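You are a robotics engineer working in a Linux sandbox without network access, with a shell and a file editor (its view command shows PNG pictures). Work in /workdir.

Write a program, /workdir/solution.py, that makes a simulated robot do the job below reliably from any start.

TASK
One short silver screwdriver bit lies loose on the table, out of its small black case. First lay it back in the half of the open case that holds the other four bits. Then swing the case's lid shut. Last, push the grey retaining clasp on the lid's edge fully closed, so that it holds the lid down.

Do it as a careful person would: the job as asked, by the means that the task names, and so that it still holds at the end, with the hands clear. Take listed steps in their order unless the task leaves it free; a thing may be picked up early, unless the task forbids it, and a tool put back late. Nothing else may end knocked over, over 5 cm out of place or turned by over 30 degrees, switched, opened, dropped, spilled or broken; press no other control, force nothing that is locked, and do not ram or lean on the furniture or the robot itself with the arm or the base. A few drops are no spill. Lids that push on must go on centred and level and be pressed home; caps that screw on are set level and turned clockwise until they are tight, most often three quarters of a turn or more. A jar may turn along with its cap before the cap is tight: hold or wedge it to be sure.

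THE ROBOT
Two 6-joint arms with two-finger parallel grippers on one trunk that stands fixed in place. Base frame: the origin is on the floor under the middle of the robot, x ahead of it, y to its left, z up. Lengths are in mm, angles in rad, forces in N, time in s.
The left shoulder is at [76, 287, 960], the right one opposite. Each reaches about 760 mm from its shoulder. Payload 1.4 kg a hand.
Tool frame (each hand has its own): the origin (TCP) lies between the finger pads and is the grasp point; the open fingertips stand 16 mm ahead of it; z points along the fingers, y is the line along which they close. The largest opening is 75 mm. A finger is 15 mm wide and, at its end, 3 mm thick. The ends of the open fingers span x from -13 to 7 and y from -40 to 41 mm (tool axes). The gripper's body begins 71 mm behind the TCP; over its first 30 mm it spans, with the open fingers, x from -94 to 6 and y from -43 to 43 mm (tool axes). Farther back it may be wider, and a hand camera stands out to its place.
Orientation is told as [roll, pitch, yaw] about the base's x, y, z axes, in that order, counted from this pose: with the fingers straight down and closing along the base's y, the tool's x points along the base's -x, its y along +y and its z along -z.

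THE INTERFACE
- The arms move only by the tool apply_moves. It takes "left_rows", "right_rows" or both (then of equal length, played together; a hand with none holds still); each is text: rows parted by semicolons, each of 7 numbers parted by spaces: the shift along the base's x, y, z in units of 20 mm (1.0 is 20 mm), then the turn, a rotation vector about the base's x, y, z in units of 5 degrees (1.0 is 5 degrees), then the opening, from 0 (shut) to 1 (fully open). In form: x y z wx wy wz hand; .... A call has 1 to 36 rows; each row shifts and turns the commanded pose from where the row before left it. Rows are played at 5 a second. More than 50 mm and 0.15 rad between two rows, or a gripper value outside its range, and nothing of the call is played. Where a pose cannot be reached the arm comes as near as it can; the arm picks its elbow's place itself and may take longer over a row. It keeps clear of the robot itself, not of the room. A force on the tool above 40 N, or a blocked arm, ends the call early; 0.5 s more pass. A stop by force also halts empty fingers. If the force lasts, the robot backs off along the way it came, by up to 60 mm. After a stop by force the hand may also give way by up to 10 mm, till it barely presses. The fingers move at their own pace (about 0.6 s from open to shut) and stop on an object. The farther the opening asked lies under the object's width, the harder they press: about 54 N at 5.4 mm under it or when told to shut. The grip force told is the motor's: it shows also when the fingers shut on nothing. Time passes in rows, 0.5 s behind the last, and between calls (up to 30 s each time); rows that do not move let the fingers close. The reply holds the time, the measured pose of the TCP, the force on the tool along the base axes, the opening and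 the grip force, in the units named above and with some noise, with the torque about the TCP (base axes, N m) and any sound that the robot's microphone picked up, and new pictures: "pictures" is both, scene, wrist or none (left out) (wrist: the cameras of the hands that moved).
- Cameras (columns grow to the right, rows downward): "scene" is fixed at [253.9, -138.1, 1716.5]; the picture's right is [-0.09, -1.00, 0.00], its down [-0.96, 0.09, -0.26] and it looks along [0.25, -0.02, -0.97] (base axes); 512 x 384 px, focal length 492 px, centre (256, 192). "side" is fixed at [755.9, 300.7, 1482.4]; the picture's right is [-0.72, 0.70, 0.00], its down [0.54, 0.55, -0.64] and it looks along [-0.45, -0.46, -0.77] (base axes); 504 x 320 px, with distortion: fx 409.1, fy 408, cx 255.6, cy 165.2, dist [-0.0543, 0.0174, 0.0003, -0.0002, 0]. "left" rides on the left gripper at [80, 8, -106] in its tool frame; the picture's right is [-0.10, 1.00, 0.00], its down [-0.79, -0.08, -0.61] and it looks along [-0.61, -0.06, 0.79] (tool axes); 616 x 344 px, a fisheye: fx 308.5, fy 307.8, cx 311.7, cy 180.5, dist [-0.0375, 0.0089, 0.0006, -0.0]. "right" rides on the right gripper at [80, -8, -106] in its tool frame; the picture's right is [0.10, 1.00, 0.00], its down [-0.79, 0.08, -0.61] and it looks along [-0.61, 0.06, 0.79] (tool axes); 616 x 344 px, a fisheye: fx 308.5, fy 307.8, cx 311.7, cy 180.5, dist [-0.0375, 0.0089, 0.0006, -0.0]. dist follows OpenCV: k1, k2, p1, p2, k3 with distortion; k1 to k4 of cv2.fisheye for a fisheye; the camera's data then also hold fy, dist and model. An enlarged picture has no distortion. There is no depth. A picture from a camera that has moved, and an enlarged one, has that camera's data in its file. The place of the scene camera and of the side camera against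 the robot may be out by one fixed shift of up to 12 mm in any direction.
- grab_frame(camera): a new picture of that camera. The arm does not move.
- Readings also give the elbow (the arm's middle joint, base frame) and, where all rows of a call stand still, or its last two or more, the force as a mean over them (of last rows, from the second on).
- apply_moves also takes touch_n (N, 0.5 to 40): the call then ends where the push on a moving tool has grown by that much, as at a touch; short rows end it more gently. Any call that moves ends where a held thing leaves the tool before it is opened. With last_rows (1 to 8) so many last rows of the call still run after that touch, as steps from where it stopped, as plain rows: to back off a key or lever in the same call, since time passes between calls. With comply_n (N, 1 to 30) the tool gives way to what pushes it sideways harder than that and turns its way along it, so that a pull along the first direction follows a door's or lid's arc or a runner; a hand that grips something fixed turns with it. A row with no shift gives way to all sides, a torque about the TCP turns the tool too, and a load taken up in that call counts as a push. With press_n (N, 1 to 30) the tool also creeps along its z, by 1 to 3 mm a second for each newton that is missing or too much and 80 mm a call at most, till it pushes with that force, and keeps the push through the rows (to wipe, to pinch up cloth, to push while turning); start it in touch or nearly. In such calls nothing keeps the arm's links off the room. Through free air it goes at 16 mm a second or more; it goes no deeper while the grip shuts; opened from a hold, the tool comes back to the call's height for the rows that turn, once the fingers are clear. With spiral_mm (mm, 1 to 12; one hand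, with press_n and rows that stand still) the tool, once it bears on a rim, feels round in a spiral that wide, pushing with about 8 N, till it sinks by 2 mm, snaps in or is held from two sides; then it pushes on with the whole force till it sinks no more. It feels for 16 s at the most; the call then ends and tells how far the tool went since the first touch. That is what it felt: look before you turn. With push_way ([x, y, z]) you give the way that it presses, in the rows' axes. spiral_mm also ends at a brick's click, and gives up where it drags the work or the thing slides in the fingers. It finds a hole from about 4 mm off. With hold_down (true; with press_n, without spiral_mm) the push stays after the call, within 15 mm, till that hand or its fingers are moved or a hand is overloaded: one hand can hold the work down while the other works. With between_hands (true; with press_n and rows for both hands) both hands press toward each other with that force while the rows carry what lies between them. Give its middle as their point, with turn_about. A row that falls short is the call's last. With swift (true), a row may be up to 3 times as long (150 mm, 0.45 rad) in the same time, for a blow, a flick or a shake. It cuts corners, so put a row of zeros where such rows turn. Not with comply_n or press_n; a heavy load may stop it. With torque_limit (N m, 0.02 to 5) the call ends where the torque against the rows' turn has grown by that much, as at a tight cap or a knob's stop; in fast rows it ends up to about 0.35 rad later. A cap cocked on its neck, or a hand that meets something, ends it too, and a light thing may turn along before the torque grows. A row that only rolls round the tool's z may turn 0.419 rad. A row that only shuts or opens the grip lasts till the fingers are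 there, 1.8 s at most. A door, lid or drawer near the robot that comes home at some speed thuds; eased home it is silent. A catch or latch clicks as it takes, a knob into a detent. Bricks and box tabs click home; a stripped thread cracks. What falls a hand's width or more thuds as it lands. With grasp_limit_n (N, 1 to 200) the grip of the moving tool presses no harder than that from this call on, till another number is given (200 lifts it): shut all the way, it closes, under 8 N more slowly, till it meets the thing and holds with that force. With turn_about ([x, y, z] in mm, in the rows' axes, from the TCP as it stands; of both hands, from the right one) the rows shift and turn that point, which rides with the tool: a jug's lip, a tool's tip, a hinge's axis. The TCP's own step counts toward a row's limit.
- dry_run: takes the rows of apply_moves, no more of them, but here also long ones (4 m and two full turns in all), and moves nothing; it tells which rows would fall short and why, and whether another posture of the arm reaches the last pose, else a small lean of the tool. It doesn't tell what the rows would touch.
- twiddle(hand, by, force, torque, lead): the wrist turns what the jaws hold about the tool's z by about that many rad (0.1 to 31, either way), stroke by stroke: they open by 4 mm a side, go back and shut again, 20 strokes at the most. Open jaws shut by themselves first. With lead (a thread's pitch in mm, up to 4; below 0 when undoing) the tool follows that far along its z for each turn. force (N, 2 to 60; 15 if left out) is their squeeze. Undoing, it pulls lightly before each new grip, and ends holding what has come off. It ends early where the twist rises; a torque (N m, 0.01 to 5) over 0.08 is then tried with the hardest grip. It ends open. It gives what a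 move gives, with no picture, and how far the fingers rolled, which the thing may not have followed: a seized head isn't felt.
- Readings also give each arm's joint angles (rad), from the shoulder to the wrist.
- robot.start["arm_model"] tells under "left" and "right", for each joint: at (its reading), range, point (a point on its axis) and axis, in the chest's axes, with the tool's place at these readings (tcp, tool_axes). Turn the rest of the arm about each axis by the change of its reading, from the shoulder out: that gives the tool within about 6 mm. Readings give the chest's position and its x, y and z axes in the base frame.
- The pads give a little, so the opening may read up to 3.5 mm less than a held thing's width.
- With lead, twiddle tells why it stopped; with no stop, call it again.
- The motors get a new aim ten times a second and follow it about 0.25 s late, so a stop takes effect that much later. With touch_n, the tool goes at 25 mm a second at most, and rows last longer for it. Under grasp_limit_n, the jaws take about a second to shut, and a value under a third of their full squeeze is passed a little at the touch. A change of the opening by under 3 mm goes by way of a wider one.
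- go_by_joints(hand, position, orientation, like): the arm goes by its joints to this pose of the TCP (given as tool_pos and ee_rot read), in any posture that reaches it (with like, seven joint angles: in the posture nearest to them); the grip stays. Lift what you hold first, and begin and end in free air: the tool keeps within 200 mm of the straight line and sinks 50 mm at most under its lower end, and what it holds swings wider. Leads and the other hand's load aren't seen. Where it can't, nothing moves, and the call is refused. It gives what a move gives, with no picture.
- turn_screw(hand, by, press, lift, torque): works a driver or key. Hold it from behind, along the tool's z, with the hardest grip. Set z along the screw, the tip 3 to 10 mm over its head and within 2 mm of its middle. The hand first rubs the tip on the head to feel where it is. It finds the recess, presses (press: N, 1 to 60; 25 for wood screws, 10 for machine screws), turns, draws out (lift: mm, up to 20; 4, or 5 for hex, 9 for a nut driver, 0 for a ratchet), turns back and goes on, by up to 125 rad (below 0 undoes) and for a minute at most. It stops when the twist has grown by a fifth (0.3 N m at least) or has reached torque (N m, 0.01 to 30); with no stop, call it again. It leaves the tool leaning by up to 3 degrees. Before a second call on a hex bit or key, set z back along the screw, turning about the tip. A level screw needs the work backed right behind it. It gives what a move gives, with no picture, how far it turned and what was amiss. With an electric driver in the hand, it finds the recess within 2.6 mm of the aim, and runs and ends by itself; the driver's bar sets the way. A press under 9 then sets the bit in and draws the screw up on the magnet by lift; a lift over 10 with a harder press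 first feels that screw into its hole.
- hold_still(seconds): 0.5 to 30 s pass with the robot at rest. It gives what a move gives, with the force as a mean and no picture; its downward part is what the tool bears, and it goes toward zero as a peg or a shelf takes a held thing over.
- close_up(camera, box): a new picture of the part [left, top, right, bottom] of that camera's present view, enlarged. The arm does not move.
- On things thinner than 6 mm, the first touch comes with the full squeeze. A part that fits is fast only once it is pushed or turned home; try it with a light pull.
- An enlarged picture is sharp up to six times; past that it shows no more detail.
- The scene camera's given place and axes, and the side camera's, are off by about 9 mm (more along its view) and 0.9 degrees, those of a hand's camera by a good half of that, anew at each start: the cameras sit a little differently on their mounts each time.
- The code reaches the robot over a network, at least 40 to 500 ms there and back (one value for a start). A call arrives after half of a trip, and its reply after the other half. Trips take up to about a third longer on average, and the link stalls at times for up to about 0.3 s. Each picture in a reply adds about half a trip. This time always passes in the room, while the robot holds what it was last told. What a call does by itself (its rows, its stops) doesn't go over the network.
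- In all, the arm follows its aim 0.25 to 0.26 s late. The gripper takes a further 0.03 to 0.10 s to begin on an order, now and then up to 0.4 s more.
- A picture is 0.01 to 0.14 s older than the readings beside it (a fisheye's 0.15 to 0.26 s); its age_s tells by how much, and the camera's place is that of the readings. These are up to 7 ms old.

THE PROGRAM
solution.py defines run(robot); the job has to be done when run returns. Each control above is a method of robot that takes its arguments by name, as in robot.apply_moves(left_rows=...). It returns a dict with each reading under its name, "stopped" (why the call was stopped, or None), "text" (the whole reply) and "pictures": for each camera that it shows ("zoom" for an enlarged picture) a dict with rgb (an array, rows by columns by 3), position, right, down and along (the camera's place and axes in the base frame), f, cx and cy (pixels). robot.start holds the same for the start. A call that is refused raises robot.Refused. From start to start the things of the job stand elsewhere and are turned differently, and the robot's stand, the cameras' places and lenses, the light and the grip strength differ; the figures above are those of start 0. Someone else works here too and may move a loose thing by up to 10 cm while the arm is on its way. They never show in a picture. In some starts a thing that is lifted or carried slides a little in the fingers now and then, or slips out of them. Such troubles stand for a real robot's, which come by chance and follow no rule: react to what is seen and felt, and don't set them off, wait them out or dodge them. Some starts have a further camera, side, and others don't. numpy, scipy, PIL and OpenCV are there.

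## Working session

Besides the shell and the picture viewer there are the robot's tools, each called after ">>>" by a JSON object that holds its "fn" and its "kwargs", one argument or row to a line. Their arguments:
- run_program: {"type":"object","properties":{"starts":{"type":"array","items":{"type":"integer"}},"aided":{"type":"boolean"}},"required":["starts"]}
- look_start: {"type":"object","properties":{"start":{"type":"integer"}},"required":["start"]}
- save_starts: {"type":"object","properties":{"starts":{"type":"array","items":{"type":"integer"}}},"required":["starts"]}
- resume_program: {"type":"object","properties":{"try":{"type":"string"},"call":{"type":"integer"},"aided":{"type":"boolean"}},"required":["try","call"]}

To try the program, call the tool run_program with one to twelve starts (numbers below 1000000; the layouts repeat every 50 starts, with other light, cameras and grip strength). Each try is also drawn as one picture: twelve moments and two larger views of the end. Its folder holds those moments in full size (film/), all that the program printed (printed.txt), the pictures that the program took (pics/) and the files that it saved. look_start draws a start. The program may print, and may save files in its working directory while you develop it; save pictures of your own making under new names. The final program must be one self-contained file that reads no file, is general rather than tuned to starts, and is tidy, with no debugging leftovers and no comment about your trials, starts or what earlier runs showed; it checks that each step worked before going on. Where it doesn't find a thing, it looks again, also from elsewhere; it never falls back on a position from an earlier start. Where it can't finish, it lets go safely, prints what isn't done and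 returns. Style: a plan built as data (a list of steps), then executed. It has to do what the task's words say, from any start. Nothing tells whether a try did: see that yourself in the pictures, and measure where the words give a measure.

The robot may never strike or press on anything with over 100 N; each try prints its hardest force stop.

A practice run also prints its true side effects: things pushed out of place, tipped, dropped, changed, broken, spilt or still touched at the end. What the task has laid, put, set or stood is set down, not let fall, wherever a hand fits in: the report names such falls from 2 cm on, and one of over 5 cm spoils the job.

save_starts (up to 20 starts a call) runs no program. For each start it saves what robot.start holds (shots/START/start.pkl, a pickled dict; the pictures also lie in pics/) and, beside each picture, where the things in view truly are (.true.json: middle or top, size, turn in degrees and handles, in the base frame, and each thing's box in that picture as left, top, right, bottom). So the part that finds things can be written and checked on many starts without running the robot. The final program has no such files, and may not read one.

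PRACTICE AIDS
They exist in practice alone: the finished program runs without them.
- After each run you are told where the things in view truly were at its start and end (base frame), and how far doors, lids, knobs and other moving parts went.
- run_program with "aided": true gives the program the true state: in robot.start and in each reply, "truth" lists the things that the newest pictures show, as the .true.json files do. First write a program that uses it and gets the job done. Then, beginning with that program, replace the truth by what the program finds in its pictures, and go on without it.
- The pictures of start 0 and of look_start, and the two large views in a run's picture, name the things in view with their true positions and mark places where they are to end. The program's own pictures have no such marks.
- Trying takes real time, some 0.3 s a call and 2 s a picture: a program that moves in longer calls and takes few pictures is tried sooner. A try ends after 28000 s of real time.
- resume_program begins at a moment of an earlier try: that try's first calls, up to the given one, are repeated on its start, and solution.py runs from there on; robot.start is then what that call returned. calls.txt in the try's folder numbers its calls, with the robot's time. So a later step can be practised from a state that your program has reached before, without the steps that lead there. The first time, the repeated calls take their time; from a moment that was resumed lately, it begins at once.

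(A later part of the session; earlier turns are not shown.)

>>> {"fn": "run_program", "kwargs": {
  "starts": [0,1,6,8,16,19,32,49],
  "aided": true
}}

```text
start 0: the program ran to its end; ended at 169 s after 135 calls; force stops 0; side effects: none; picture: runs/015_start0/film.png
truly, at the start (base frame, mm): narrow slotted bit middle [567.0, -169.0, 803.0], turned -10.0 degrees; bit case top [550.0, 0.0, 803.0], turned -90.0 degrees; bit case lid middle [550.0, 69.0, 805.0], turned to -0.0 degrees (shut 180.0, open 0.0); bit case clasp middle [550.0, 114.0, 815.0], turned to -0.0 degrees (shut 90.0, open 0.0); small cross-head bit middle [535.0, 0.0, 807.0], turned -90.0 degrees; wide slotted bit middle [550.0, 0.0, 807.0], turned -90.0 degrees; bit case middle [550.0, -2.0, 809.0], turned -90.0 degrees; large cross-head bit middle [565.0, 0.0, 807.0], turned -90.0 degrees; hex bit middle [580.0, 0.0, 807.0], turned -90.0 degrees
truly, at the end (base frame, mm): bit case top [552.0, 6.0, 803.0], turned -85.0 degrees; bit case lid middle [552.0, 6.0, 831.0], turned to 180.0 degrees (shut 180.0, open 0.0); bit case clasp middle [555.0, -28.0, 810.0], turned to 90.0 degrees (shut 90.0, open 0.0); small cross-head bit middle [537.0, 5.0, 807.0], turned -85.0 degrees; wide slotted bit middle [552.0, 6.0, 807.0], turned -86.0 degrees; sanding block middle [680.0, 460.0, 815.0], turned -10.0 degrees; bit case middle [553.0, 5.0, 809.0], turned -85.0 degrees; large cross-head bit middle [567.0, 7.0, 807.0], turned -86.0 degrees; hex bit middle [582.0, 9.0, 807.0], turned -85.0 degrees; ash test board middle [740.0, 320.0, 821.0], turned 0.0 degrees; guitar tone knob middle [720.0, -283.0, 853.0], turned to 150.0 degrees (shut 0.0, open 300.0); guitar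 volume knob middle [748.0, -299.0, 853.0], turned to 0.0 degrees (shut 0.0, open 300.0); pickup selector switch middle [778.0, -313.0, 858.0], turned to -28.0 degrees (shut -28.0, open 28.0)
truly, parts that move: bit case lid turns from 180 (shut) to 0 (open) degrees: -0 at the start, -0 to 180 on the way, 180 at the end; bit case clasp turns from 90 (shut) to 0 (open) degrees: -0 at the start, -0 to 90 on the way, 90 at the end; guitar tone knob turns from 0 (shut) to 300 (open) degrees: 150 at the start, 150 to 150 on the way, 150 at the end; guitar volume knob turns from 0 (shut) to 300 (open) degrees: 0 at the start, 0 to 0 on the way, 0 at the end; pickup selector switch turns from -28 (shut) to 28 (open) degrees: -28 at the start, -28 to -28 on the way, -28 at the end
ilt [ 2.1 -0.3  1.2]
  hand finds bit 0.89
  hand sees bit 0.61 [27.6  8.6 55.6] -10.0
  hand sees bit 0.58 [ 3.7  1.3 35.7] -8.5
    touch [ 564.9 -165.6  814.4] [1.1 0.2 1.9]
    touch [ 565.1 -165.2  804. ] [3.2 0.6 3. ]
    touch [ 565.2 -165.   803.1] [4.3 0.6 6.3]
  hand sees bit 0.49 [-4.5 -1.9 14.6] -8.5
  at bit -3.756395598596214 1.9151069970317849 -0.06143094640815335
  gripped 5.3 [ 567.7 -160.4  803.1]
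  hold 5.3
  hold 4.9
  right sees 0.99 131 lid 0 clasp -1 tip [-29.1  -7.5  29.1] tilt [ 2.1 -0.2  1.5]
  right sees 0.99 122 lid 0 clasp -1 tip [-34.9  -4.9  15.5] tilt [2.  0.1 1.2]
  right sees 0.99 128 lid 0 clasp -1 tip [-30.7  -4.5  24.1] tilt [ 2.  -0.1  1.2]
  right sees 0.99 119 lid 0 clasp -1 tip [-30.3  -4.4  12.2] tilt [ 2.1 -0.1  1.4]
  hold 4.9
  right sees 0.95 142 lid 0 clasp -1 tip [-31.3  -4.9  54.5] tilt [ 2.  -0.5  1.3]
  case scene [0.67, 0.3]
  fit 0.98 259 lid 0 clasp -0 [571.3 -10.  797.8] yaw -0
  slots 1.01 1.13 1.16 1.15 1.12 | 0.40
STEP swing the lid shut
  right sees 0.87 138 lid 0 clasp -0 tip [ 44.6 -33.2  59.6] tilt [ 1.6 -1.8  1.1]
  right sees 0.67 163 lid 0 clasp -0 tip [ 16.3 -26.5  69. ] tilt [ 2.4 -1.7  1.8]
  right sees 0.59 144 lid 0 clasp -0 tip [ 18.9 -23.5  72.1] tilt [ 2.9 -1.6  1.7]
  left sees 0.69 157 lid 0 clasp -0 tip [  1.3 118.6  57.4] tilt [-1.1 -0.8 -0.5]
  left sees 0.91 223 lid 0 clasp -0 tip [-19.  126.5  57.6] tilt [-1.  -0.9  0.1]
  left sees 0.91 217 lid 0 clasp -0 tip [-16.9 124.9  23.4] tilt [-1.1 -0.9 -0.2]
  TRUE tipped lid 138.6 clasp 0.7 case [551.0, -1.0, 803.0] -90.0 0
  TRUE lowered lid 180.0 clasp 0.0 case [551.0, 2.0, 803.0] -89.0 0
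  case scene [0.41, 0.54]
  fit 0.99 124 lid 180 clasp -3 [570.9  -8.6 801. ] yaw 1
STEP push the clasp closed
  right sees 0.86 85 lid 180 clasp -3 tip [ 28.6 -84.8  46.1] tilt [ 2.2 -1.   3.5]
  right sees 0.83 131 lid 180 clasp -11 tip [ 11.4 -73.1  55.4] tilt [ 2.  -2.   3.2]
  right sees 0.82 134 lid 180 clasp -11 tip [ 23.  -48.1  30.6] tilt [ 2.  -1.9  3. ]
  TRUE no click yet lid 180.0 clasp 69.0 case [553.0, 4.0, 803.0] -86.0 0
  TRUE no click yet lid 180.0 clasp 79.2 case [553.0, 5.0, 803.0] -86.0 0
  TRUE no click yet lid 180.0 clasp 79.7 case [552.0, 5.0, 803.0] -86.0 0
   ! 127 None ['heard: click']
  right sees 0.77 117 lid 180 clasp 88 tip [ -6.9 -77.2  43.2] tilt [ 2.1 -1.7  6.8]
  case scene [0.39, 0.58]
  fit 0.66 88 lid 180 clasp 94 [572.2  -5.4 801.1] yaw 4
Done: the bit is in the case, the lid is shut and the clasp is closed.

start 1: the program ran to its end; ended at 208 s after 170 calls; force stops 0; side effects: none; picture: runs/015_start1/film.png
truly, at the start (base frame, mm): narrow slotted bit middle [497.0, -23.0, 803.0], turned -121.0 degrees; bit case top [500.0, 50.0, 803.0], turned -90.0 degrees; bit case lid middle [500.0, 119.0, 805.0], turned to -0.0 degrees (shut 180.0, open 0.0); bit case clasp middle [500.0, 164.0, 815.0], turned to -0.0 degrees (shut 90.0, open 0.0); small cross-head bit middle [485.0, 50.0, 807.0], turned -90.0 degrees; wide slotted bit middle [500.0, 50.0, 807.0], turned -90.0 degrees; bit case middle [500.0, 48.0, 809.0], turned -90.0 degrees; large cross-head bit middle [515.0, 50.0, 807.0], turned -90.0 degrees; hex bit middle [530.0, 50.0, 807.0], turned -90.0 degrees; guitar tone knob middle [670.0, -233.0, 853.0], turned to 150.0 degrees (shut 0.0, open 300.0)
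truly, at the end (base frame, mm): bit case top [500.0, 61.0, 803.0], turned -84.0 degrees; bit case lid middle [500.0, 61.0, 831.0], turned to 180.0 degrees (shut 180.0, open 0.0); bit case clasp middle [504.0, 27.0, 810.0], turned to 90.0 degrees (shut 90.0, open 0.0); wide slotted bit middle [500.0, 61.0, 807.0], turned -84.0 degrees; bit case middle [501.0, 59.0, 809.0], turned -84.0 degrees; large cross-head bit middle [515.0, 63.0, 807.0], turned -84.0 degrees; hex bit middle [530.0, 64.0, 807.0], turned -84.0 degrees; ash test board middle [690.0, 370.0, 821.0], turned 0.0 degrees; sanding block middle [630.0, 510.0, 815.0], turned -10.0 degrees; guitar tone knob middle [670.0, -233.0, 853.0], turned to 150.0 degrees (shut 0.0, open 300.0); guitar volume knob middle [698.0, -249.0, 853.0], turned to 0.0 degrees (shut 0.0, open 300.0); pickup selector switch middle [727.0, -263.0, 858.0], turned to -28.0 degrees (shut -28.0, open 28.0); large screwdriver middle [820.0, -468.0, 817.0], turned 24.0 degrees
truly, parts that move: bit case lid turns from 180 (shut) to 0 (open) degrees: -0 at the start, -0 to 180 on the way, 180 at the end; bit case clasp turns from 90 (shut) to 0 (open) degrees: -0 at the start, -0 to 90 on the way, 90 at the end; guitar tone knob turns from 0 (shut) to 300 (open) degrees: 150 at the start, 150 to 150 on the way, 150 at the end; guitar volume knob turns from 0 (shut) to 300 (open) degrees: 0 at the start, 0 to 0 on the way, 0 at the end; pickup selector switch turns from -28 (shut) to 28 (open) degrees: -28 at the start, -28 to -28 on the way, -28 at the end
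2]
  fit 1.00 240 lid 0 clasp 0 [506.8  58.2 808. ] yaw 1
  slots 0.98 1.10 1.10 1.10 1.08 | 0.36
STEP swing the lid shut
  right sees 0.77 202 lid 0 clasp 0 tip [ 29.2 -10.8  68.2] tilt [0.8 0.4 0.4]
  right sees 0.80 180 lid 0 clasp 0 tip [ 16.9 -23.6  69.5] tilt [0.8 0.6 0.4]
  right sees 0.88 199 lid 0 clasp 0 tip [ 20.7 -25.2  67.9] tilt [0.7 0.6 0.2]
  left sees 0.80 173 lid -0 clasp 0 tip [-14.8 138.1  61.3] tilt [ 0.5 -2.  -1.6]
  left sees 0.81 159 lid -0 clasp 0 tip [-23.3 127.7  57.6] tilt [ 0.2 -3.  -2.2]
  left sees 0.83 177 lid -0 clasp 0 tip [-19.1 124.   26.1] tilt [ 0.4 -2.3 -2. ]
  left sees 0.84 176 lid 0 clasp 0 tip [-21.9 121.6  22.2] tilt [ 0.5 -2.3 -1.9]
  TRUE tipped lid 138.6 clasp 1.3 case [500.0, 49.0, 803.0] -90.0 0
  TRUE lowered lid 180.0 clasp 0.0 case [500.0, 51.0, 803.0] -90.0 0
  case scene [0.43, 0.54]
  fit 1.00 140 lid 180 clasp -2 [505.8  58.9 810. ] yaw 1
STEP push the clasp closed
  right sees 0.91 125 lid 180 clasp -9 tip [ 21.2 -61.   52.4] tilt [0.9 0.8 1.1]
  right sees 0.92 130 lid 180 clasp -9 tip [ 11.1 -72.4  54.6] tilt [0.5 0.4 0.5]
  right sees 0.96 132 lid 180 clasp -9 tip [ 23.1 -50.7  30.6] tilt [0.7 0.5 1. ]
  right sees 0.98 134 lid 180 clasp -9 tip [ 22.9 -48.6  29. ] tilt [0.8 0.7 1. ]
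  TRUE no click yet lid 180.0 clasp 45.3 case [500.0, 53.0, 803.0] -89.0 0
  TRUE no click yet lid 180.0 clasp 59.7 case [499.0, 54.0, 803.0] -88.0 0
  TRUE no click yet lid 180.0 clasp 67.9 case [499.0, 55.0, 803.0] -88.0 0
  right sees 0.75 139 lid 180 clasp 71 tip [ -6.9 -76.9  46.1] tilt [1.6 0.8 4.1]
  case scene [0.43, 0.59]
  fit 0.95 124 lid 180 clasp 71 [506.1  64.3 810.1] yaw 4
STEP push the clasp closed
  right sees 0.80 121 lid 180 clasp 70 tip [ 21.5 -60.5  52.4] tilt [0.7 0.8 4.4]
  right sees 0.82 128 lid 180 clasp 70 tip [  9.6 -72.5  56. ] tilt [0.7 0.7 4.1]
  right sees 0.88 135 lid 180 clasp 71 tip [ 22.4 -51.4  27.6] tilt [0.7 0.7 4.4]
  right sees 0.89 135 lid 180 clasp 71 tip [ 22.4 -48.   30.8] tilt [0.8 0.8 4.2]
  TRUE no click yet lid 180.0 clasp 74.4 case [500.0, 57.0, 803.0] -87.0 0
  TRUE no click yet lid 180.0 clasp 77.7 case [500.0, 57.0, 803.0] -86.0 0
  TRUE no click yet lid 180.0 clasp 78.9 case [500.0, 60.0, 803.0] -84.0 0
   ! 162 None ['heard: click']
  right sees 0.88 135 lid 180 clasp 90 tip [ -7.3 -77.3  44.4] tilt [0.7 0.9 7.7]
  case scene [0.42, 0.6]
  fit 0.99 104 lid 180 clasp 87 [506.4  68.7 810.3] yaw 7
Done: the bit is in the case, the lid is shut and the clasp is closed.

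start 6: the program ran to its end; ended at 171 s after 138 calls; force stops 0; side effects: none; picture: runs/015_start6/film.png
truly, at the start (base frame, mm): narrow slotted bit middle [330.0, -171.0, 803.0], turned 178.0 degrees; bit case top [450.0, 50.0, 803.0], turned -90.0 degrees; bit case lid middle [450.0, 119.0, 805.0], turned to -0.0 degrees (shut 180.0, open 0.0); bit case clasp middle [450.0, 164.0, 815.0], turned to -0.0 degrees (shut 90.0, open 0.0); small cross-head bit middle [435.0, 50.0, 807.0], turned -90.0 degrees; bit case middle [450.0, 48.0, 809.0], turned -90.0 degrees; wide slotted bit middle [450.0, 50.0, 807.0], turned -90.0 degrees; large cross-head bit middle [465.0, 50.0, 807.0], turned -90.0 degrees; hex bit middle [480.0, 50.0, 807.0], turned -90.0 degrees; ash test board middle [640.0, 370.0, 821.0], turned 0.0 degrees; sanding block middle [580.0, 510.0, 815.0], turned -10.0 degrees; guitar tone knob middle [620.0, -233.0, 853.0], turned to 150.0 degrees (shut 0.0, open 300.0)
truly, at the end (base frame, mm): narrow slotted bit middle [419.0, 50.0, 807.0], turned -87.0 degrees; bit case top [450.0, 54.0, 803.0], turned -87.0 degrees; bit case lid middle [450.0, 54.0, 831.0], turned to 180.0 degrees (shut 180.0, open 0.0); bit case clasp middle [452.0, 19.0, 810.0], turned to 90.1 degrees (shut 90.0, open 0.0); small cross-head bit middle [435.0, 53.0, 807.0], turned -87.0 degrees; wide slotted bit middle [450.0, 54.0, 807.0], turned -87.0 degrees; large cross-head bit middle [465.0, 55.0, 807.0], turned -87.0 degrees; bit case middle [450.0, 52.0, 809.0], turned -87.0 degrees; hex bit middle [480.0, 56.0, 807.0], turned -87.0 degrees; ash test board middle [640.0, 370.0, 821.0], turned 0.0 degrees; sanding block middle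 [580.0, 510.0, 815.0], turned -10.0 degrees; guitar tone knob middle [620.0, -233.0, 853.0], turned to 150.0 degrees (shut 0.0, open 300.0); guitar volume knob middle [648.0, -249.0, 853.0], turned to 0.0 degrees (shut 0.0, open 300.0); pickup selector switch middle [677.0, -263.0, 858.0], turned to -28.0 degrees (shut -28.0, open 28.0); large screwdriver middle [770.0, -468.0, 817.0], turned 24.0 degrees; yellow felt pad middle [670.0, 590.0, 823.0], turned -90.0 degrees
truly, parts that move: bit case lid turns from 180 (shut) to 0 (open) degrees: -0 at the start, -0 to 180 on the way, 180 at the end; bit case clasp turns from 90 (shut) to 0 (open) degrees: -0 at the start, -0 to 90.1 on the way, 90.1 at the end; guitar tone knob turns from 0 (shut) to 300 (open) degrees: 150 at the start, 150 to 150 on the way, 150 at the end; guitar volume knob turns from 0 (shut) to 300 (open) degrees: 0 at the start, 0 to 0 on the way, 0 at the end; pickup selector switch turns from -28 (shut) to 28 (open) degrees: -28 at the start, -28 to -28 on the way, -28 at the end

  hand finds bit 0.96
  hand sees bit 0.68 [ 8.6  3.3 64.9] 178.5
  hand sees bit 0.74 [ 9.3  1.6 34.6] 178.5
    touch [ 338.8 -166.   814.2] [-1.   0.5  2. ]
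    touch [ 339.3 -165.2  804.8] [0.3 0.3 2.9]
    touch [ 338.  -165.4  801. ] [-1.3 -1.   7.5]
    touch [ 338.  -165.2  800.7] [-0.7  0.1  9.1]
  hand sees bit 0.58 [ 5.2 -1.4 11.3] 178.5
  at bit -5.990416939456111 -1.4532722760820036 0.18219707119912243
  gripped 5.4 [ 339.6 -161.3  800.6]
  hold 5.4
  hold 5.4
  right sees 0.94 159 lid 0 clasp -3 tip [-29.2   5.8  34. ] tilt [ 2.8 -0.1 -0.2]
  right sees 0.99 148 lid 0 clasp -3 tip [-32.5   8.7  23.1] tilt [ 3.   0.1 -0.5]
  right sees 1.00 147 lid 0 clasp -3 tip [-29.2   7.   23.3] tilt [ 3.  -0.  -0.4]
  right sees 1.00 134 lid 0 clasp -3 tip [-28.3   6.7  14.8] tilt [ 2.9 -0.  -0.4]
  right sees 0.99 130 lid 0 clasp -3 tip [-28.5   5.8  12.2] tilt [ 3.  -0.  -0.4]
  hold 5.4
  right sees 0.76 142 lid 0 clasp -3 tip [-26.6   7.6  60.3] tilt [ 2.9 -0.3 -0.3]
  case scene [0.66, 0.46]
  fit 0.99 269 lid 0 clasp -3 [451.7  52.9 802.7] yaw -0
  slots 0.84 0.86 0.90 0.89 0.89 | 0.39
STEP swing the lid shut
  right sees 0.80 162 lid 0 clasp -3 tip [ 25.  -25.3  63.8] tilt [ 2.8 -2.3 -0.6]
  right sees 0.81 163 lid 0 clasp -3 tip [ 19.9 -24.3  68.6] tilt [ 2.9 -2.2 -0.6]
  left sees 0.80 162 lid 0 clasp -3 tip [-19.7 130.3  57.5] tilt [-0.2  2.2  1.7]
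  left sees 0.86 185 lid 0 clasp -3 tip [-22.3 123.2  23.4] tilt [-0.1  2.4  1.4]
  TRUE tipped lid 137.0 clasp 3.1 case [450.0, 48.0, 803.0] -89.0 0
   ! 93 None ['heard: thud']
  TRUE lowered lid 180.0 clasp 1.0 case [450.0, 51.0, 803.0] -88.0 0
  case scene [0.43, 0.6]
  fit 0.85 137 lid 180 clasp 8 [453.1  53.3 800.4] yaw 2
STEP push the clasp closed
  right sees 0.78 129 lid 180 clasp -3 tip [  8.  -74.7  48.7] tilt [ 3.1 -1.2  1.9]
  right sees 0.89 118 lid 180 clasp -3 tip [  8.5 -73.2  53.1] tilt [ 3.1 -1.2  1.9]
  right sees 0.98 112 lid 180 clasp -3 tip [ 22.8 -51.5  26.8] tilt [ 2.8 -1.2  2.2]
  right sees 0.98 109 lid 180 clasp -3 tip [ 22.8 -49.5  28.8] tilt [ 2.8 -1.2  2.4]
  TRUE no click yet lid 180.0 clasp 63.1 case [450.0, 53.0, 803.0] -87.0 0
  TRUE no click yet lid 180.0 clasp 77.9 case [450.0, 53.0, 803.0] -87.0 0
   ! 126 None ['heard: click']
  right sees 0.85 133 lid 180 clasp 90 tip [ -0.9 -74.8  46.3] tilt [ 3.1 -1.3  2.6]
  case scene [0.43, 0.64]
  fit 0.78 89 lid 180 clasp 85 [452.   55.9 802.5] yaw 3
Done: the bit is in the case, the lid is shut and the clasp is closed.

start 8: the program ran to its end; ended at 395 s after 267 calls; force stops 0; side effects: none; picture: runs/015_start8/film.png
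truly, at the start (base frame, mm): narrow slotted bit middle [444.0, -60.0, 803.0], turned -16.0 degrees; bit case top [500.0, 0.0, 803.0], turned -90.0 degrees; bit case lid middle [500.0, 69.0, 805.0], turned to -0.0 degrees (shut 180.0, open 0.0); bit case clasp middle [500.0, 114.0, 815.0], turned to -0.0 degrees (shut 90.0, open 0.0); small cross-head bit middle [485.0, 0.0, 807.0], turned -90.0 degrees; wide slotted bit middle [500.0, 0.0, 807.0], turned -90.0 degrees; bit case middle [500.0, -2.0, 809.0], turned -90.0 degrees; large cross-head bit middle [515.0, 0.0, 807.0], turned -90.0 degrees; hex bit middle [530.0, 0.0, 807.0], turned -90.0 degrees
truly, at the end (base frame, mm): narrow slotted bit middle [458.0, 5.0, 807.0], turned 84.0 degrees; bit case top [489.0, 1.0, 803.0], turned -96.0 degrees; bit case lid middle [496.0, 69.0, 805.0], turned to -0.0 degrees (shut 180.0, open 0.0); bit case clasp middle [500.0, 104.0, 827.0], turned to 90.0 degrees (shut 90.0, open 0.0); sanding block middle [630.0, 460.0, 815.0], turned -10.0 degrees; small cross-head bit middle [475.0, 3.0, 807.0], turned -95.0 degrees; ash test board middle [690.0, 320.0, 821.0], turned 0.0 degrees; wide slotted bit middle [490.0, 1.0, 807.0], turned -95.0 degrees; bit case middle [489.0, -1.0, 809.0], turned -96.0 degrees; large cross-head bit middle [505.0, 0.0, 807.0], turned -96.0 degrees; guitar tone knob middle [670.0, -283.0, 853.0], turned to 150.0 degrees (shut 0.0, open 300.0); hex bit middle [520.0, -1.0, 807.0], turned -96.0 degrees; guitar volume knob middle [698.0, -299.0, 853.0], turned to 0.0 degrees (shut 0.0, open 300.0); pickup selector switch middle [727.0, -313.0, 858.0], turned to -28.0 degrees (shut -28.0, open 28.0); yellow felt pad middle [720.0, 540.0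, 823.0], turned -90.0 degrees; large screwdriver middle [820.0, -518.0, 817.0], turned 24.0 degrees
truly, parts that move: bit case lid turns from 180 (shut) to 0 (open) degrees: -0 at the start, -0 to 104.7 on the way, -0 at the end; bit case clasp turns from 90 (shut) to 0 (open) degrees: -0 at the start, -0 to 90 on the way, 90 at the end; guitar tone knob turns from 0 (shut) to 300 (open) degrees: 150 at the start, 150 to 150 on the way, 150 at the end; guitar volume knob turns from 0 (shut) to 300 (open) degrees: 0 at the start, 0 to 0 on the way, 0 at the end; pickup selector switch turns from -28 (shut) to 28 (open) degrees: -28 at the start, -28 to -28 on the way, -28 at the end
36.5  75.5] tilt [-1.3  1.5 -3.4]
  right sees 0.97 197 lid -0 clasp 8 tip [ 19.4 -24.8  67.4] tilt [-1.5  1.4 -3.4]
  left sees 0.91 181 lid 0 clasp 8 tip [-24.4 119.   58.3] tilt [ 0.7  3.7 -2.8]
  left sees 0.89 179 lid 0 clasp 8 tip [-21.7 126.7  60.6] tilt [ 0.9  3.7 -2.6]
  left sees 0.87 155 lid 0 clasp 8 tip [-24.1 124.6  23.4] tilt [ 0.8  3.5 -3. ]
  left sees 0.89 188 lid 0 clasp 8 tip [-21.7 122.7  24.6] tilt [ 0.8  3.6 -2.9]
  TRUE tipped lid 104.7 clasp 21.9 case [490.0, 3.0, 803.0] -95.0 0
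  TRUE lowered lid 0.0 clasp 21.7 case [489.0, 2.0, 803.0] -95.0 0
  case scene [0.62, 0.29]
  fit 0.99 260 lid 0 clasp 20 [483.5  -7.9 806.2] yaw -5
  slots 1.01 1.03 1.05 1.05 1.06 | 0.43
STEP swing the lid shut
  right sees 0.97 200 lid 0 clasp 20 tip [ 14.3 -36.7  74.4] tilt [-1.2  1.4 -3.3]
  right sees 0.95 198 lid 0 clasp 20 tip [ 19.5 -23.9  67. ] tilt [-1.3  1.4 -3.4]
  left sees 0.89 172 lid 0 clasp 20 tip [-23.6 118.8  59.2] tilt [ 0.4  3.8 -3.1]
  left sees 0.88 168 lid 0 clasp 20 tip [-24.1 124.8  59.9] tilt [ 0.5  3.9 -2.9]
  left sees 0.79 165 lid 0 clasp 20 tip [-24.2 126.5  23.1] tilt [ 0.5  3.6 -3.2]
  left sees 0.77 164 lid 0 clasp 20 tip [-20.  120.8  21.8] tilt [ 0.5  3.7 -3.1]
  left sees 0.80 169 lid 0 clasp 20 tip [-22.4 120.4  24.1] tilt [ 0.5  3.7 -3. ]
  TRUE tipped lid 102.3 clasp 37.5 case [489.0, 2.0, 803.0] -95.0 0
  TRUE lowered lid -0.0 clasp 36.8 case [489.0, 2.0, 803.0] -96.0 0
  case scene [0.63, 0.29]
  fit 0.99 259 lid 0 clasp 34 [484.2  -8.9 806. ] yaw -5
  slots 1.00 1.03 1.05 1.03 1.05 | 0.42
STEP swing the lid shut
  right sees 0.92 197 lid 0 clasp 34 tip [ 13.6 -36.5  75.6] tilt [-1.   1.5 -3.6]
  right sees 0.96 200 lid 0 clasp 34 tip [ 18.8 -23.8  65.8] tilt [-1.3  1.4 -4. ]
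  right sees 0.95 205 lid 0 clasp 34 tip [ 20.  -24.4  69.6] tilt [-1.2  1.5 -4.1]
  left sees 0.88 172 lid 0 clasp 34 tip [-23.2 119.9  59.1] tilt [ 0.7  3.4 -3.3]
  left sees 0.87 170 lid 0 clasp 34 tip [-22.6 123.1  60.5] tilt [ 0.5  3.9 -3.2]
  left sees 0.79 162 lid 0 clasp 34 tip [-26.  124.5  21.4] tilt [ 0.6  3.6 -3.5]
  left sees 0.78 166 lid 0 clasp 34 tip [-20.7 121.6  22.8] tilt [ 0.5  3.6 -3.4]
   ! 256 None ['heard: click']
  TRUE tipped lid -0.0 clasp 90.0 case [489.0, 1.0, 803.0] -96.0 0
  TRUE lowered lid -0.0 clasp 90.0 case [489.0, 1.0, 803.0] -96.0 0
  case scene [0.71, 0.31]
  fit 0.99 245 lid 0 clasp 87 [484.6  -9.7 805.7] yaw -5
  slots 1.00 1.03 1.05 1.03 1.05 | 0.42
Not done: swing the lid shut; push the clasp closed

start 16: the program ran to its end; ended at 165 s after 123 calls; force stops 0; side effects: none; picture: runs/015_start16/film.png
truly, at the start (base frame, mm): narrow slotted bit middle [287.0, -63.0, 803.0], turned -166.0 degrees; bit case top [450.0, 0.0, 803.0], turned -90.0 degrees; bit case lid middle [450.0, 69.0, 805.0], turned to -0.0 degrees (shut 180.0, open 0.0); bit case clasp middle [450.0, 114.0, 815.0], turned to -0.0 degrees (shut 90.0, open 0.0); small cross-head bit middle [435.0, 0.0, 807.0], turned -90.0 degrees; wide slotted bit middle [450.0, 0.0, 807.0], turned -90.0 degrees; bit case middle [450.0, -2.0, 809.0], turned -90.0 degrees; large cross-head bit middle [465.0, 0.0, 807.0], turned -90.0 degrees; hex bit middle [480.0, 0.0, 807.0], turned -90.0 degrees; ash test board middle [640.0, 320.0, 821.0], turned 0.0 degrees; guitar tone knob middle [620.0, -283.0, 853.0], turned to 150.0 degrees (shut 0.0, open 300.0)
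truly, at the end (base frame, mm): narrow slotted bit middle [421.0, 3.0, 807.0], turned -88.0 degrees; bit case top [450.0, 3.0, 803.0], turned -88.0 degrees; bit case lid middle [450.0, 3.0, 831.0], turned to 180.0 degrees (shut 180.0, open 0.0); bit case clasp middle [451.0, -32.0, 810.0], turned to 90.0 degrees (shut 90.0, open 0.0); sanding block middle [580.0, 460.0, 815.0], turned -10.0 degrees; ash test board middle [640.0, 320.0, 821.0], turned 0.0 degrees; guitar tone knob middle [620.0, -283.0, 853.0], turned to 150.0 degrees (shut 0.0, open 300.0); guitar volume knob middle [648.0, -299.0, 853.0], turned to 0.0 degrees (shut 0.0, open 300.0); small cross-head bit middle [435.0, 3.0, 807.0], turned -88.0 degrees; wide slotted bit middle [450.0, 3.0, 807.0], turned -88.0 degrees; bit case middle [450.0, 1.0, 809.0], turned -88.0 degrees; pickup selector switch middle [677.0, -313.0, 858.0], turned to -28.0 degrees (shut -28.0, open 28.0); yellow felt pad middle [670.0, 540.0, 823.0], turned -90.0 degrees; large screwdriver middle [770.0, -518.0, 817.0], turned 24.0 degrees; white felt pad middle [750.0, 450.0, 823.0], turned -90.0 degrees
truly, parts that move: bit case lid turns from 180 (shut) to 0 (open) degrees: -0 at the start, -0 to 180 on the way, 180 at the end; bit case clasp turns from 90 (shut) to 0 (open) degrees: -0 at the start, -0 to 90 on the way, 90 at the end; guitar tone knob turns from 0 (shut) to 300 (open) degrees: 150 at the start, 150 to 150 on the way, 150 at the end; guitar volume knob turns from 0 (shut) to 300 (open) degrees: 0 at the start, 0 to 0 on the way, 0 at the end; pickup selector switch turns from -28 (shut) to 28 (open) degrees: -28 at the start, -28 to -28 on the way, -28 at the end
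.2] -170.0
  plan right 0 0 90
  right sees 0.85 165 lid 0 clasp -1 tip [-41.   -3.7  53.2] tilt [1.4 1.7 0.7]
  hand finds bit 0.95
  hand sees bit 0.73 [-5.7  4.5 65.4] -165.0
  hand sees bit 0.74 [ 4.7  1.6 37.3] -165.0
    touch [288.8 -57.6 814.6] [0.6 0.3 1.4]
    touch [289.7 -56.9 805.1] [0.7 0.5 1.5]
    touch [289.5 -57.4 802.2] [1.5 2.  6.5]
    touch [289.8 -57.7 802. ] [1.  0.3 8. ]
  hand sees bit 0.64 [ 4.2 -1.1 11.3] -165.0
  at bit -4.229804598357305 -1.1448930881947774 0.011494232427605285
  gripped 5.1 [289.1 -51.6 801.6]
  hold 5.1
  hold 5.1
  right sees 0.83 137 lid 0 clasp -1 tip [-29.9   0.6  33.7] tilt [1.5 1.9 0.8]
  right sees 0.87 143 lid 0 clasp -1 tip [-30.7   4.1  22.1] tilt [1.6 1.8 0.8]
  right sees 0.87 132 lid 0 clasp -1 tip [-31.3   5.2  11. ] tilt [1.4 1.8 0.6]
  right sees 0.87 132 lid 0 clasp -1 tip [-31.2   5.2  12.2] tilt [1.4 1.8 0.4]
  hold 5.1
  right sees 0.73 126 lid 0 clasp -1 tip [-30.1   4.3  57.6] tilt [1.  1.9 0.4]
  case scene [0.71, 0.31]
  fit 0.97 264 lid 0 clasp -1 [442.9  -4.4 788. ] yaw -0
  slots 0.79 0.87 0.90 0.95 0.96 | 0.38
STEP swing the lid shut
  right sees 0.56 103 lid -0 clasp -1 tip [  8.6 -30.1  64.3] tilt [-0.3 -2.5 -0.6]
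  right sees 0.79 163 lid 0 clasp -1 tip [ 19.3 -22.   71. ] tilt [2.8 0.1 1.4]
  right sees 0.93 181 lid 0 clasp -1 tip [ 20.1 -22.9  66.4] tilt [ 2.8 -0.1  0.9]
  left sees 0.82 154 lid 0 clasp -1 tip [-30.1 124.7  59.4] tilt [-1.3 -3.2 -1.6]
  left sees 0.83 165 lid 0 clasp -1 tip [-22.5 126.   60.6] tilt [-0.7 -3.5 -1.1]
  left sees 0.82 174 lid 0 clasp -1 tip [-18.5 123.6  22. ] tilt [-0.8 -3.5 -1.2]
  left sees 0.89 188 lid 0 clasp -1 tip [-22.8 122.4  22.8] tilt [-0.7 -3.5 -1.3]
  TRUE tipped lid 125.9 clasp 4.0 case [450.0, -2.0, 803.0] -90.0 0
   ! 93 None ['heard: thud']
  TRUE lowered lid 180.0 clasp 0.0 case [450.0, 1.0, 803.0] -89.0 0
  case scene [0.38, 0.61]
  fit 0.86 137 lid 180 clasp 4 [444.6  -4.  784.9] yaw 1
STEP push the clasp closed
  right sees 0.72 118 lid 180 clasp 4 tip [ -2.9 -79.7  50. ] tilt [ 2.5 -0.1  2. ]
  right sees 0.68 116 lid 180 clasp 4 tip [  8.9 -72.6  54.5] tilt [ 2.6 -0.3  1.6]
  right sees 0.70 121 lid 180 clasp -1 tip [ 22.8 -50.   30.1] tilt [ 2.7 -0.1  2.5]
   ! 113 None ['heard: click']
  right sees 0.83 128 lid 180 clasp 88 tip [ -1.2 -74.6  44.5] tilt [ 2.6 -0.2  2.5]
  case scene [0.36, 0.64]
  fit 0.70 89 lid 180 clasp 85 [443.1  -2.3 788.1] yaw 2
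Done: the bit is in the case, the lid is shut and the clasp is closed.

start 19: the program ran to its end; ended at 175 s after 141 calls; force stops 0; side effects: none; picture: runs/015_start19/film.png
truly, at the start (base frame, mm): narrow slotted bit middle [309.0, -118.0, 803.0], turned 71.0 degrees; bit case top [450.0, 50.0, 803.0], turned -90.0 degrees; bit case lid middle [450.0, 119.0, 805.0], turned to -0.0 degrees (shut 180.0, open 0.0); bit case clasp middle [450.0, 164.0, 815.0], turned to -0.0 degrees (shut 90.0, open 0.0); small cross-head bit middle [435.0, 50.0, 807.0], turned -90.0 degrees; wide slotted bit middle [450.0, 50.0, 807.0], turned -90.0 degrees; bit case middle [450.0, 48.0, 809.0], turned -90.0 degrees; large cross-head bit middle [465.0, 50.0, 807.0], turned -90.0 degrees; hex bit middle [480.0, 50.0, 807.0], turned -90.0 degrees; guitar tone knob middle [620.0, -233.0, 853.0], turned to 150.0 degrees (shut 0.0, open 300.0); guitar volume knob middle [648.0, -249.0, 853.0], turned to 0.0 degrees (shut 0.0, open 300.0); ash test board middle [640.0, 370.0, 821.0], turned 0.0 degrees
truly, at the end (base frame, mm): narrow slotted bit middle [423.0, 51.0, 807.0], turned 93.0 degrees; bit case top [450.0, 52.0, 803.0], turned -88.0 degrees; bit case lid middle [450.0, 52.0, 831.0], turned to 180.0 degrees (shut 180.0, open 0.0); bit case clasp middle [452.0, 18.0, 810.0], turned to 90.1 degrees (shut 90.0, open 0.0); small cross-head bit middle [435.0, 52.0, 807.0], turned -88.0 degrees; wide slotted bit middle [450.0, 52.0, 807.0], turned -88.0 degrees; large cross-head bit middle [465.0, 53.0, 807.0], turned -88.0 degrees; bit case middle [450.0, 50.0, 809.0], turned -88.0 degrees; hex bit middle [480.0, 54.0, 807.0], turned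 -88.0 degrees; ash test board middle [640.0, 370.0, 821.0], turned 0.0 degrees; guitar tone knob middle [620.0, -233.0, 853.0], turned to 150.0 degrees (shut 0.0, open 300.0); sanding block middle [580.0, 510.0, 815.0], turned -10.0 degrees; guitar volume knob middle [648.0, -249.0, 853.0], turned to 0.0 degrees (shut 0.0, open 300.0); large screwdriver middle [770.0, -468.0, 817.0], turned 24.0 degrees; yellow felt pad middle [670.0, 590.0, 823.0], turned -90.0 degrees; white felt pad middle [750.0, 500.0, 823.0], turned -90.0 degrees
truly, parts that move: bit case lid turns from 180 (shut) to 0 (open) degrees: -0 at the start, -0 to 180 on the way, 180 at the end; bit case clasp turns from 90 (shut) to 0 (open) degrees: -0 at the start, -0 to 90.1 on the way, 90.1 at the end; guitar tone knob turns from 0 (shut) to 300 (open) degrees: 150 at the start, 150 to 150 on the way, 150 at the end; guitar volume knob turns from 0 (shut) to 300 (open) degrees: 0 at the start, 0 to 0 on the way, 0 at the end; pickup selector switch turns from -28 (shut) to 28 (open) degrees: -28 at the start, -28 to -28 on the way, -28 at the end
d finds bit 0.78
  hand sees bit 0.58 [11.9 25.8 66.7] 73.5
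  hand sees bit 0.75 [-4.2  5.2 40. ] 75.0
    touch [ 312.9 -104.2  813.3] [-0.4 -0.8  2.9]
    touch [ 312.3 -104.8  806.4] [-3.  -2.2  5.2]
    touch [ 311.8 -104.2  806. ] [-1.9 -2.  10.8]
  hand sees bit 0.72 [-0.6 -0.6 13.2] 75.0
  at bit 0.3696808245396106 0.5843952258216518 -0.03949644372557671
  gripped 5.3 [ 319.4 -105.3  805.7]
  hold 5.2
  hold 5.2
  right sees 1.00 136 lid 0 clasp 0 tip [-33.4  -4.1  29.9] tilt [ 2.4 -4.9  4.7]
  right sees 1.00 138 lid 0 clasp 0 tip [-31.    2.5  21.4] tilt [ 2.4 -5.1  4.3]
  right sees 0.99 134 lid 0 clasp 0 tip [-29.6   0.2  23.4] tilt [ 2.2 -5.1  4.8]
  right sees 1.00 127 lid 0 clasp 0 tip [-28.8   0.2  11.5] tilt [ 2.1 -5.   4.3]
  hold 5.4
  right sees 0.96 157 lid 0 clasp 0 tip [-28.9  -0.2  54.1] tilt [ 2.2 -5.2  4.4]
  case scene [0.65, 0.36]
  fit 1.00 232 lid 0 clasp 0 [482.8  47.9 804.6] yaw -0
  slots 0.93 0.95 0.96 0.99 0.94 | 0.37
STEP swing the lid shut
  right sees 0.64 86 lid -0 clasp 0 tip [ 58.  -31.   61.8] tilt [ 0.1 -7.2  2.8]
  right sees 0.96 189 lid -0 clasp 0 tip [ 16.4 -31.5  65.8] tilt [ 0.7 -7.4  3. ]
  right sees 0.93 189 lid -0 clasp 0 tip [ 19.2 -24.   69.7] tilt [ 0.8 -7.3  2.8]
  left sees 0.59 96 lid 0 clasp 0 tip [ 40.9 101.6  36.7] tilt [6.7 0.8 7.1]
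  left sees 0.53 114 lid 0 clasp 0 tip [-26.5 138.1  75. ] tilt [4.4 0.2 5.8]
  left sees 0.87 184 lid 0 clasp 0 tip [-48.7 133.5  36.3] tilt [0.8 2.7 1.2]
  left sees 0.81 169 lid 0 clasp 0 tip [-21.4 122.3  20.7] tilt [0.9 2.8 1. ]
  left sees 0.81 171 lid 0 clasp 0 tip [-22.3 122.1  23.4] tilt [0.9 2.9 0.9]
  TRUE tipped lid 136.0 clasp 2.9 case [450.0, 48.0, 803.0] -90.0 0
   ! 99 None ['heard: thud']
  TRUE lowered lid 180.0 clasp 0.7 case [451.0, 51.0, 803.0] -88.0 0
  case scene [0.43, 0.59]
  fit 0.93 99 lid 180 clasp -7 [483.   48.6 805.5] yaw 2
STEP push the clasp closed
  right sees 0.83 121 lid 180 clasp 2 tip [ 40.9 -89.   58.2] tilt [ 1.1 -6.5  6.3]
  right sees 0.81 125 lid 180 clasp 0 tip [  9.5 -71.6  45.7] tilt [ 1.3 -6.7  6.1]
  right sees 0.93 99 lid 180 clasp -5 tip [ 20.9 -49.4  29.2] tilt [ 1.5 -6.3  6.9]
  TRUE no click yet lid 180.0 clasp 70.2 case [450.0, 52.0, 803.0] -88.0 0
   ! 132 None ['heard: click']
  right sees 0.92 147 lid 180 clasp 90 tip [  1.7 -73.9  43.4] tilt [ 1.5 -6.9  5.8]
  case scene [0.43, 0.66]
  fit 0.95 70 lid 180 clasp 88 [482.4  50.4 804.4] yaw 3
Done: the bit is in the case, the lid is shut and the clasp is closed.

start 32: the program ran to its end; ended at 352 s after 230 calls; force stops 0; side effects: none; picture: runs/015_start32/film.png
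truly, at the start (base frame, mm): narrow slotted bit middle [426.0, -7.0, 803.0], turned 77.0 degrees; bit case top [550.0, 50.0, 803.0], turned -90.0 degrees; bit case lid middle [550.0, 119.0, 805.0], turned to -0.0 degrees (shut 180.0, open 0.0); bit case clasp middle [550.0, 164.0, 815.0], turned to -0.0 degrees (shut 90.0, open 0.0); small cross-head bit middle [535.0, 50.0, 807.0], turned -90.0 degrees; wide slotted bit middle [550.0, 50.0, 807.0], turned -90.0 degrees; bit case middle [550.0, 48.0, 809.0], turned -90.0 degrees; large cross-head bit middle [565.0, 50.0, 807.0], turned -90.0 degrees; hex bit middle [580.0, 50.0, 807.0], turned -90.0 degrees; ash test board middle [740.0, 370.0, 821.0], turned 0.0 degrees
truly, at the end (base frame, mm): narrow slotted bit middle [520.0, 30.0, 807.0], turned 96.0 degrees; bit case top [553.0, 34.0, 803.0], turned -84.0 degrees; bit case lid middle [546.0, 103.0, 805.0], turned to -0.0 degrees (shut 180.0, open 0.0); bit case clasp middle [542.0, 138.0, 827.0], turned to 90.0 degrees (shut 90.0, open 0.0); small cross-head bit middle [538.0, 34.0, 807.0], turned -84.0 degrees; wide slotted bit middle [553.0, 35.0, 807.0], turned -84.0 degrees; bit case middle [553.0, 33.0, 809.0], turned -84.0 degrees; large cross-head bit middle [568.0, 36.0, 807.0], turned -85.0 degrees; hex bit middle [583.0, 38.0, 807.0], turned -85.0 degrees; sanding block middle [680.0, 510.0, 815.0], turned -10.0 degrees; ash test board middle [740.0, 370.0, 821.0], turned 0.0 degrees; guitar tone knob middle [720.0, -233.0, 853.0], turned to 150.0 degrees (shut 0.0, open 300.0); guitar volume knob middle [748.0, -249.0, 853.0], turned to 0.0 degrees (shut 0.0, open 300.0); pickup selector switch middle [777.0, -263.0, 858.0], turned to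 -28.0 degrees (shut -28.0, open 28.0)
truly, parts that move: bit case lid turns from 180 (shut) to 0 (open) degrees: -0 at the start, -0 to 60.8 on the way, -0 at the end; bit case clasp turns from 90 (shut) to 0 (open) degrees: -0 at the start, -0 to 90 on the way, 90 at the end; guitar tone knob turns from 0 (shut) to 300 (open) degrees: 150 at the start, 150 to 150 on the way, 150 at the end; guitar volume knob turns from 0 (shut) to 300 (open) degrees: 0 at the start, 0 to 0 on the way, 0 at the end; pickup selector switch turns from -28 (shut) to 28 (open) degrees: -28 at the start, -28 to -28 on the way, -28 at the end
g the lid shut
  right sees 0.81 198 lid 0 clasp 17 tip [  7.4 -23.5  73.1] tilt [-0.9 -0.4  3.6]
  right sees 0.73 176 lid 0 clasp 17 tip [ 20.4 -24.1  67.2] tilt [-1.  -0.2  3.5]
  left sees 0.90 159 lid -0 clasp 17 tip [-38.1 124.8  52.3] tilt [-2.5  2.4  0.9]
  left sees 0.88 166 lid 0 clasp 17 tip [-24.4 126.6  58.5] tilt [-2.6  2.2  1.2]
  left sees 0.80 164 lid 0 clasp 17 tip [-22.8 121.7  20.5] tilt [-2.5  2.5  1. ]
  left sees 0.67 140 lid 0 clasp 17 tip [-21.6 123.1  22.7] tilt [-2.3  2.3  1.2]
   ! 141 None ['heard: click']
  TRUE tipped lid -0.0 clasp 90.0 case [553.0, 34.0, 803.0] -84.0 0
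   ! 143 None ['left hand out of reach, approached as far as the arm can: row 6 (row 6: joint 4 at its end (1 is at the shoulder); short by 16.0 mm and 0.017 rad)']
  TRUE lowered lid -0.0 clasp 90.0 case [553.0, 34.0, 803.0] -84.0 0
  case scene [0.76, 0.32]
  fit 0.98 250 lid 0 clasp 86 [544.9  36.1 785.7] yaw 6
  slots 0.84 0.86 0.87 0.87 0.92 | 0.39
STEP swing the lid shut
  right sees 0.82 211 lid -0 clasp 86 tip [  8.4 -22.   74.3] tilt [-0.9 -0.4  9. ]
  right sees 0.81 196 lid -0 clasp 86 tip [ 17.7 -23.6  68.8] tilt [-1.1 -0.3  8.7]
  left sees 0.91 161 lid -0 clasp 86 tip [-38.  127.2  55.3] tilt [-2.4  2.5  5.9]
  left sees 0.87 168 lid -0 clasp 86 tip [-20.5 127.4  55. ] tilt [-2.4  2.5  6. ]
  left sees 0.81 170 lid -0 clasp 86 tip [-23.3 124.3  24.3] tilt [-2.8  2.5  5.7]
  left sees 0.80 168 lid -0 clasp 86 tip [-21.9 122.6  23.5] tilt [-2.8  2.3  5.6]
  TRUE tipped lid -0.0 clasp 90.0 case [553.0, 34.0, 803.0] -84.0 0
  TRUE lowered lid -0.0 clasp 90.0 case [553.0, 34.0, 803.0] -84.0 0
  case scene [0.76, 0.32]
  fit 0.98 250 lid 0 clasp 86 [544.8  36.1 785.9] yaw 6
  slots 0.84 0.86 0.87 0.87 0.92 | 0.39
STEP swing the lid shut
  right sees 0.83 215 lid -0 clasp 86 tip [  6.8 -20.6  74.4] tilt [-0.9 -0.4  8.8]
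  right sees 0.78 190 lid -0 clasp 86 tip [ 19.2 -24.3  67.4] tilt [-0.5 -1.3  8.7]
  left sees 0.91 160 lid -0 clasp 86 tip [-38.  127.3  55. ] tilt [-2.4  2.5  5.8]
  left sees 0.90 169 lid -0 clasp 86 tip [-25.1 126.6  60.1] tilt [-2.4  2.5  6. ]
  left sees 0.81 170 lid -0 clasp 86 tip [-23.3 123.5  24.5] tilt [-2.7  2.5  5.7]
  TRUE tipped lid -0.0 clasp 90.0 case [553.0, 34.0, 803.0] -84.0 0
  TRUE lowered lid -0.0 clasp 90.0 case [553.0, 34.0, 803.0] -84.0 0
  case scene [0.76, 0.32]
  fit 0.97 249 lid 0 clasp 86 [544.8  36.1 785.9] yaw 6
  slots 0.84 0.86 0.87 0.87 0.92 | 0.39
Not done: swing the lid shut; push the clasp closed

start 49: the program ran to its end; ended at 89 s after 50 calls; force stops 0; side effects: none; picture: runs/015_start49/film.png
truly, at the start (base frame, mm): narrow slotted bit middle [569.0, -161.0, 803.0], turned -159.0 degrees; bit case top [550.0, 0.0, 803.0], turned -90.0 degrees; bit case lid middle [550.0, 69.0, 805.0], turned to -0.0 degrees (shut 180.0, open 0.0); bit case clasp middle [550.0, 114.0, 815.0], turned to -0.0 degrees (shut 90.0, open 0.0); small cross-head bit middle [535.0, 0.0, 807.0], turned -90.0 degrees; wide slotted bit middle [550.0, 0.0, 807.0], turned -90.0 degrees; bit case middle [550.0, -2.0, 809.0], turned -90.0 degrees; large cross-head bit middle [565.0, 0.0, 807.0], turned -90.0 degrees; hex bit middle [580.0, 0.0, 807.0], turned -90.0 degrees
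truly, at the end (base frame, mm): narrow slotted bit middle [569.0, -161.0, 803.0], turned -159.0 degrees; bit case top [550.0, 0.0, 803.0], turned -90.0 degrees; bit case lid middle [550.0, 69.0, 805.0], turned to -0.0 degrees (shut 180.0, open 0.0); bit case clasp middle [550.0, 114.0, 815.0], turned to -0.0 degrees (shut 90.0, open 0.0); small cross-head bit middle [535.0, 0.0, 807.0], turned -90.0 degrees; sanding block middle [680.0, 460.0, 815.0], turned -10.0 degrees; wide slotted bit middle [550.0, 0.0, 807.0], turned -90.0 degrees; bit case middle [550.0, -2.0, 809.0], turned -90.0 degrees; large cross-head bit middle [565.0, 0.0, 807.0], turned -90.0 degrees; hex bit middle [580.0, 0.0, 807.0], turned -90.0 degrees; ash test board middle [740.0, 320.0, 821.0], turned 0.0 degrees; guitar tone knob middle [720.0, -283.0, 853.0], turned to 150.0 degrees (shut 0.0, open 300.0); guitar volume knob middle [748.0, -299.0, 853.0], turned to 0.0 degrees (shut 0.0, open 300.0); pickup selector switch middle [777.0, -313.0, 858.0], turned to -28.0 degrees (shut -28.0, open 28.0)
truly, parts that move: bit case lid turns from 180 (shut) to 0 (open) degrees: -0 at the start, -0 to -0 on the way, -0 at the end; bit case clasp turns from 90 (shut) to 0 (open) degrees: -0 at the start, -0 to -0 on the way, -0 at the end; guitar tone knob turns from 0 (shut) to 300 (open) degrees: 150 at the start, 150 to 150 on the way, 150 at the end; guitar volume knob turns from 0 (shut) to 300 (open) degrees: 0 at the start, 0 to 0 on the way, 0 at the end; pickup selector switch turns from -28 (shut) to 28 (open) degrees: -28 at the start, -28 to -28 on the way, -28 at the end
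.95 0.92 0.87 | 0.36
STEP lay the bit in the case
  bit scene 0.62 [ 547.8 -151.4  803.2] -160.00000000000003
  plan right 10 -10 90
  right sees 0.99 208 lid -0 clasp 1 tip [-54.9   7.2  55.5] tilt [-0.9 -0.1  0.7]
  hand finds bit 0.37
  hand sees bit 0.41 [ -9.6 -10.6  58.2] -155.5
lay the bit in the case: the bit is out of reach
   ! 17 None ["right hand out of reach, approached as far as the arm can: row 2 (row 2: the arm can't take that pose from this posture; short by 8.0 mm and 0.0 rad)"]
  case scene [0.69, 0.31]
  fit 1.00 233 lid 0 clasp 1 [524.8  11.8 784.5] yaw 1
  slots 0.35 0.94 0.95 0.92 0.87 | 0.36
STEP lay the bit in the case
  bit scene 0.63 [ 547.8 -151.4  803.2] -160.00000000000003
  plan right 10 -10 90
  right sees 0.98 201 lid -0 clasp 1 tip [-59.    3.5  52.8] tilt [-0.8  0.2  0.9]
  hand finds bit 0.90
  hand sees bit 0.56 [-6.8 -8.9 66. ] -158.5
lay the bit in the case: the bit is out of reach
   ! 27 None ["right hand out of reach, approached as far as the arm can: row 1 (row 1: the arm can't take that pose from this posture; short by 3.0 mm and 0.0 rad)"]
  case scene [0.69, 0.31]
  fit 1.00 233 lid 0 clasp 1 [524.8  11.8 784.5] yaw 1
  slots 0.35 0.94 0.95 0.92 0.87 | 0.36
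STEP lay the bit in the case
  bit scene 0.61 [ 547.8 -151.4  803.2] -160.00000000000003
  plan right 10 -10 90
  right sees 0.97 180 lid 0 clasp 1 tip [-54.4   4.1  54.7] tilt [-1.  -0.1  0.8]
  hand finds bit 0.89
  hand sees bit 0.55 [ -4.7 -10.1  68.8] -158.5
lay the bit in the case: the bit is out of reach
   ! 37 None ['right hand out of reach, approached as far as the arm can: row 2 (row 2: joint 4 at its end (1 is at the shoulder); short by 18.0 mm and 0.017 rad)']
  case scene [0.69, 0.31]
  fit 1.00 233 lid 0 clasp 1 [524.8  11.8 784.5] yaw 1
  slots 0.35 0.94 0.95 0.92 0.87 | 0.36
STEP lay the bit in the case
  bit scene 0.63 [ 547.8 -151.4  803.2] -160.00000000000003
  plan right 10 -10 90
  right sees 0.99 208 lid -0 clasp 1 tip [-53.9   5.5  57.7] tilt [-0.8 -0.2  0.8]
  hand finds bit 0.85
  hand sees bit 0.57 [ -2.7 -10.7  68.3] -160.0
lay the bit in the case: the bit is out of reach
   ! 47 None ["right hand out of reach, approached as far as the arm can: row 2 (row 2: the arm can't take that pose from this posture; short by 9.0 mm and 0.0 rad)"]
  case scene [0.69, 0.31]
  fit 1.00 233 lid 0 clasp 1 [524.8  11.8 784.5] yaw 1
  slots 0.35 0.94 0.95 0.92 0.87 | 0.36
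Not done: lay the bit in the case; swing the lid shut; push the clasp closed
```

```bash
cd /workdir; ls runs
```

```text
004_start0
005_start16
006_start17
007_start17
008_start0
009_start17
009_start4
010_start17
010_start7
011_start4
012_start4
013_start4
014_start4
015_start0
015_start1
015_start16
015_start19
015_start32
015_start49
015_start6
015_start8
```

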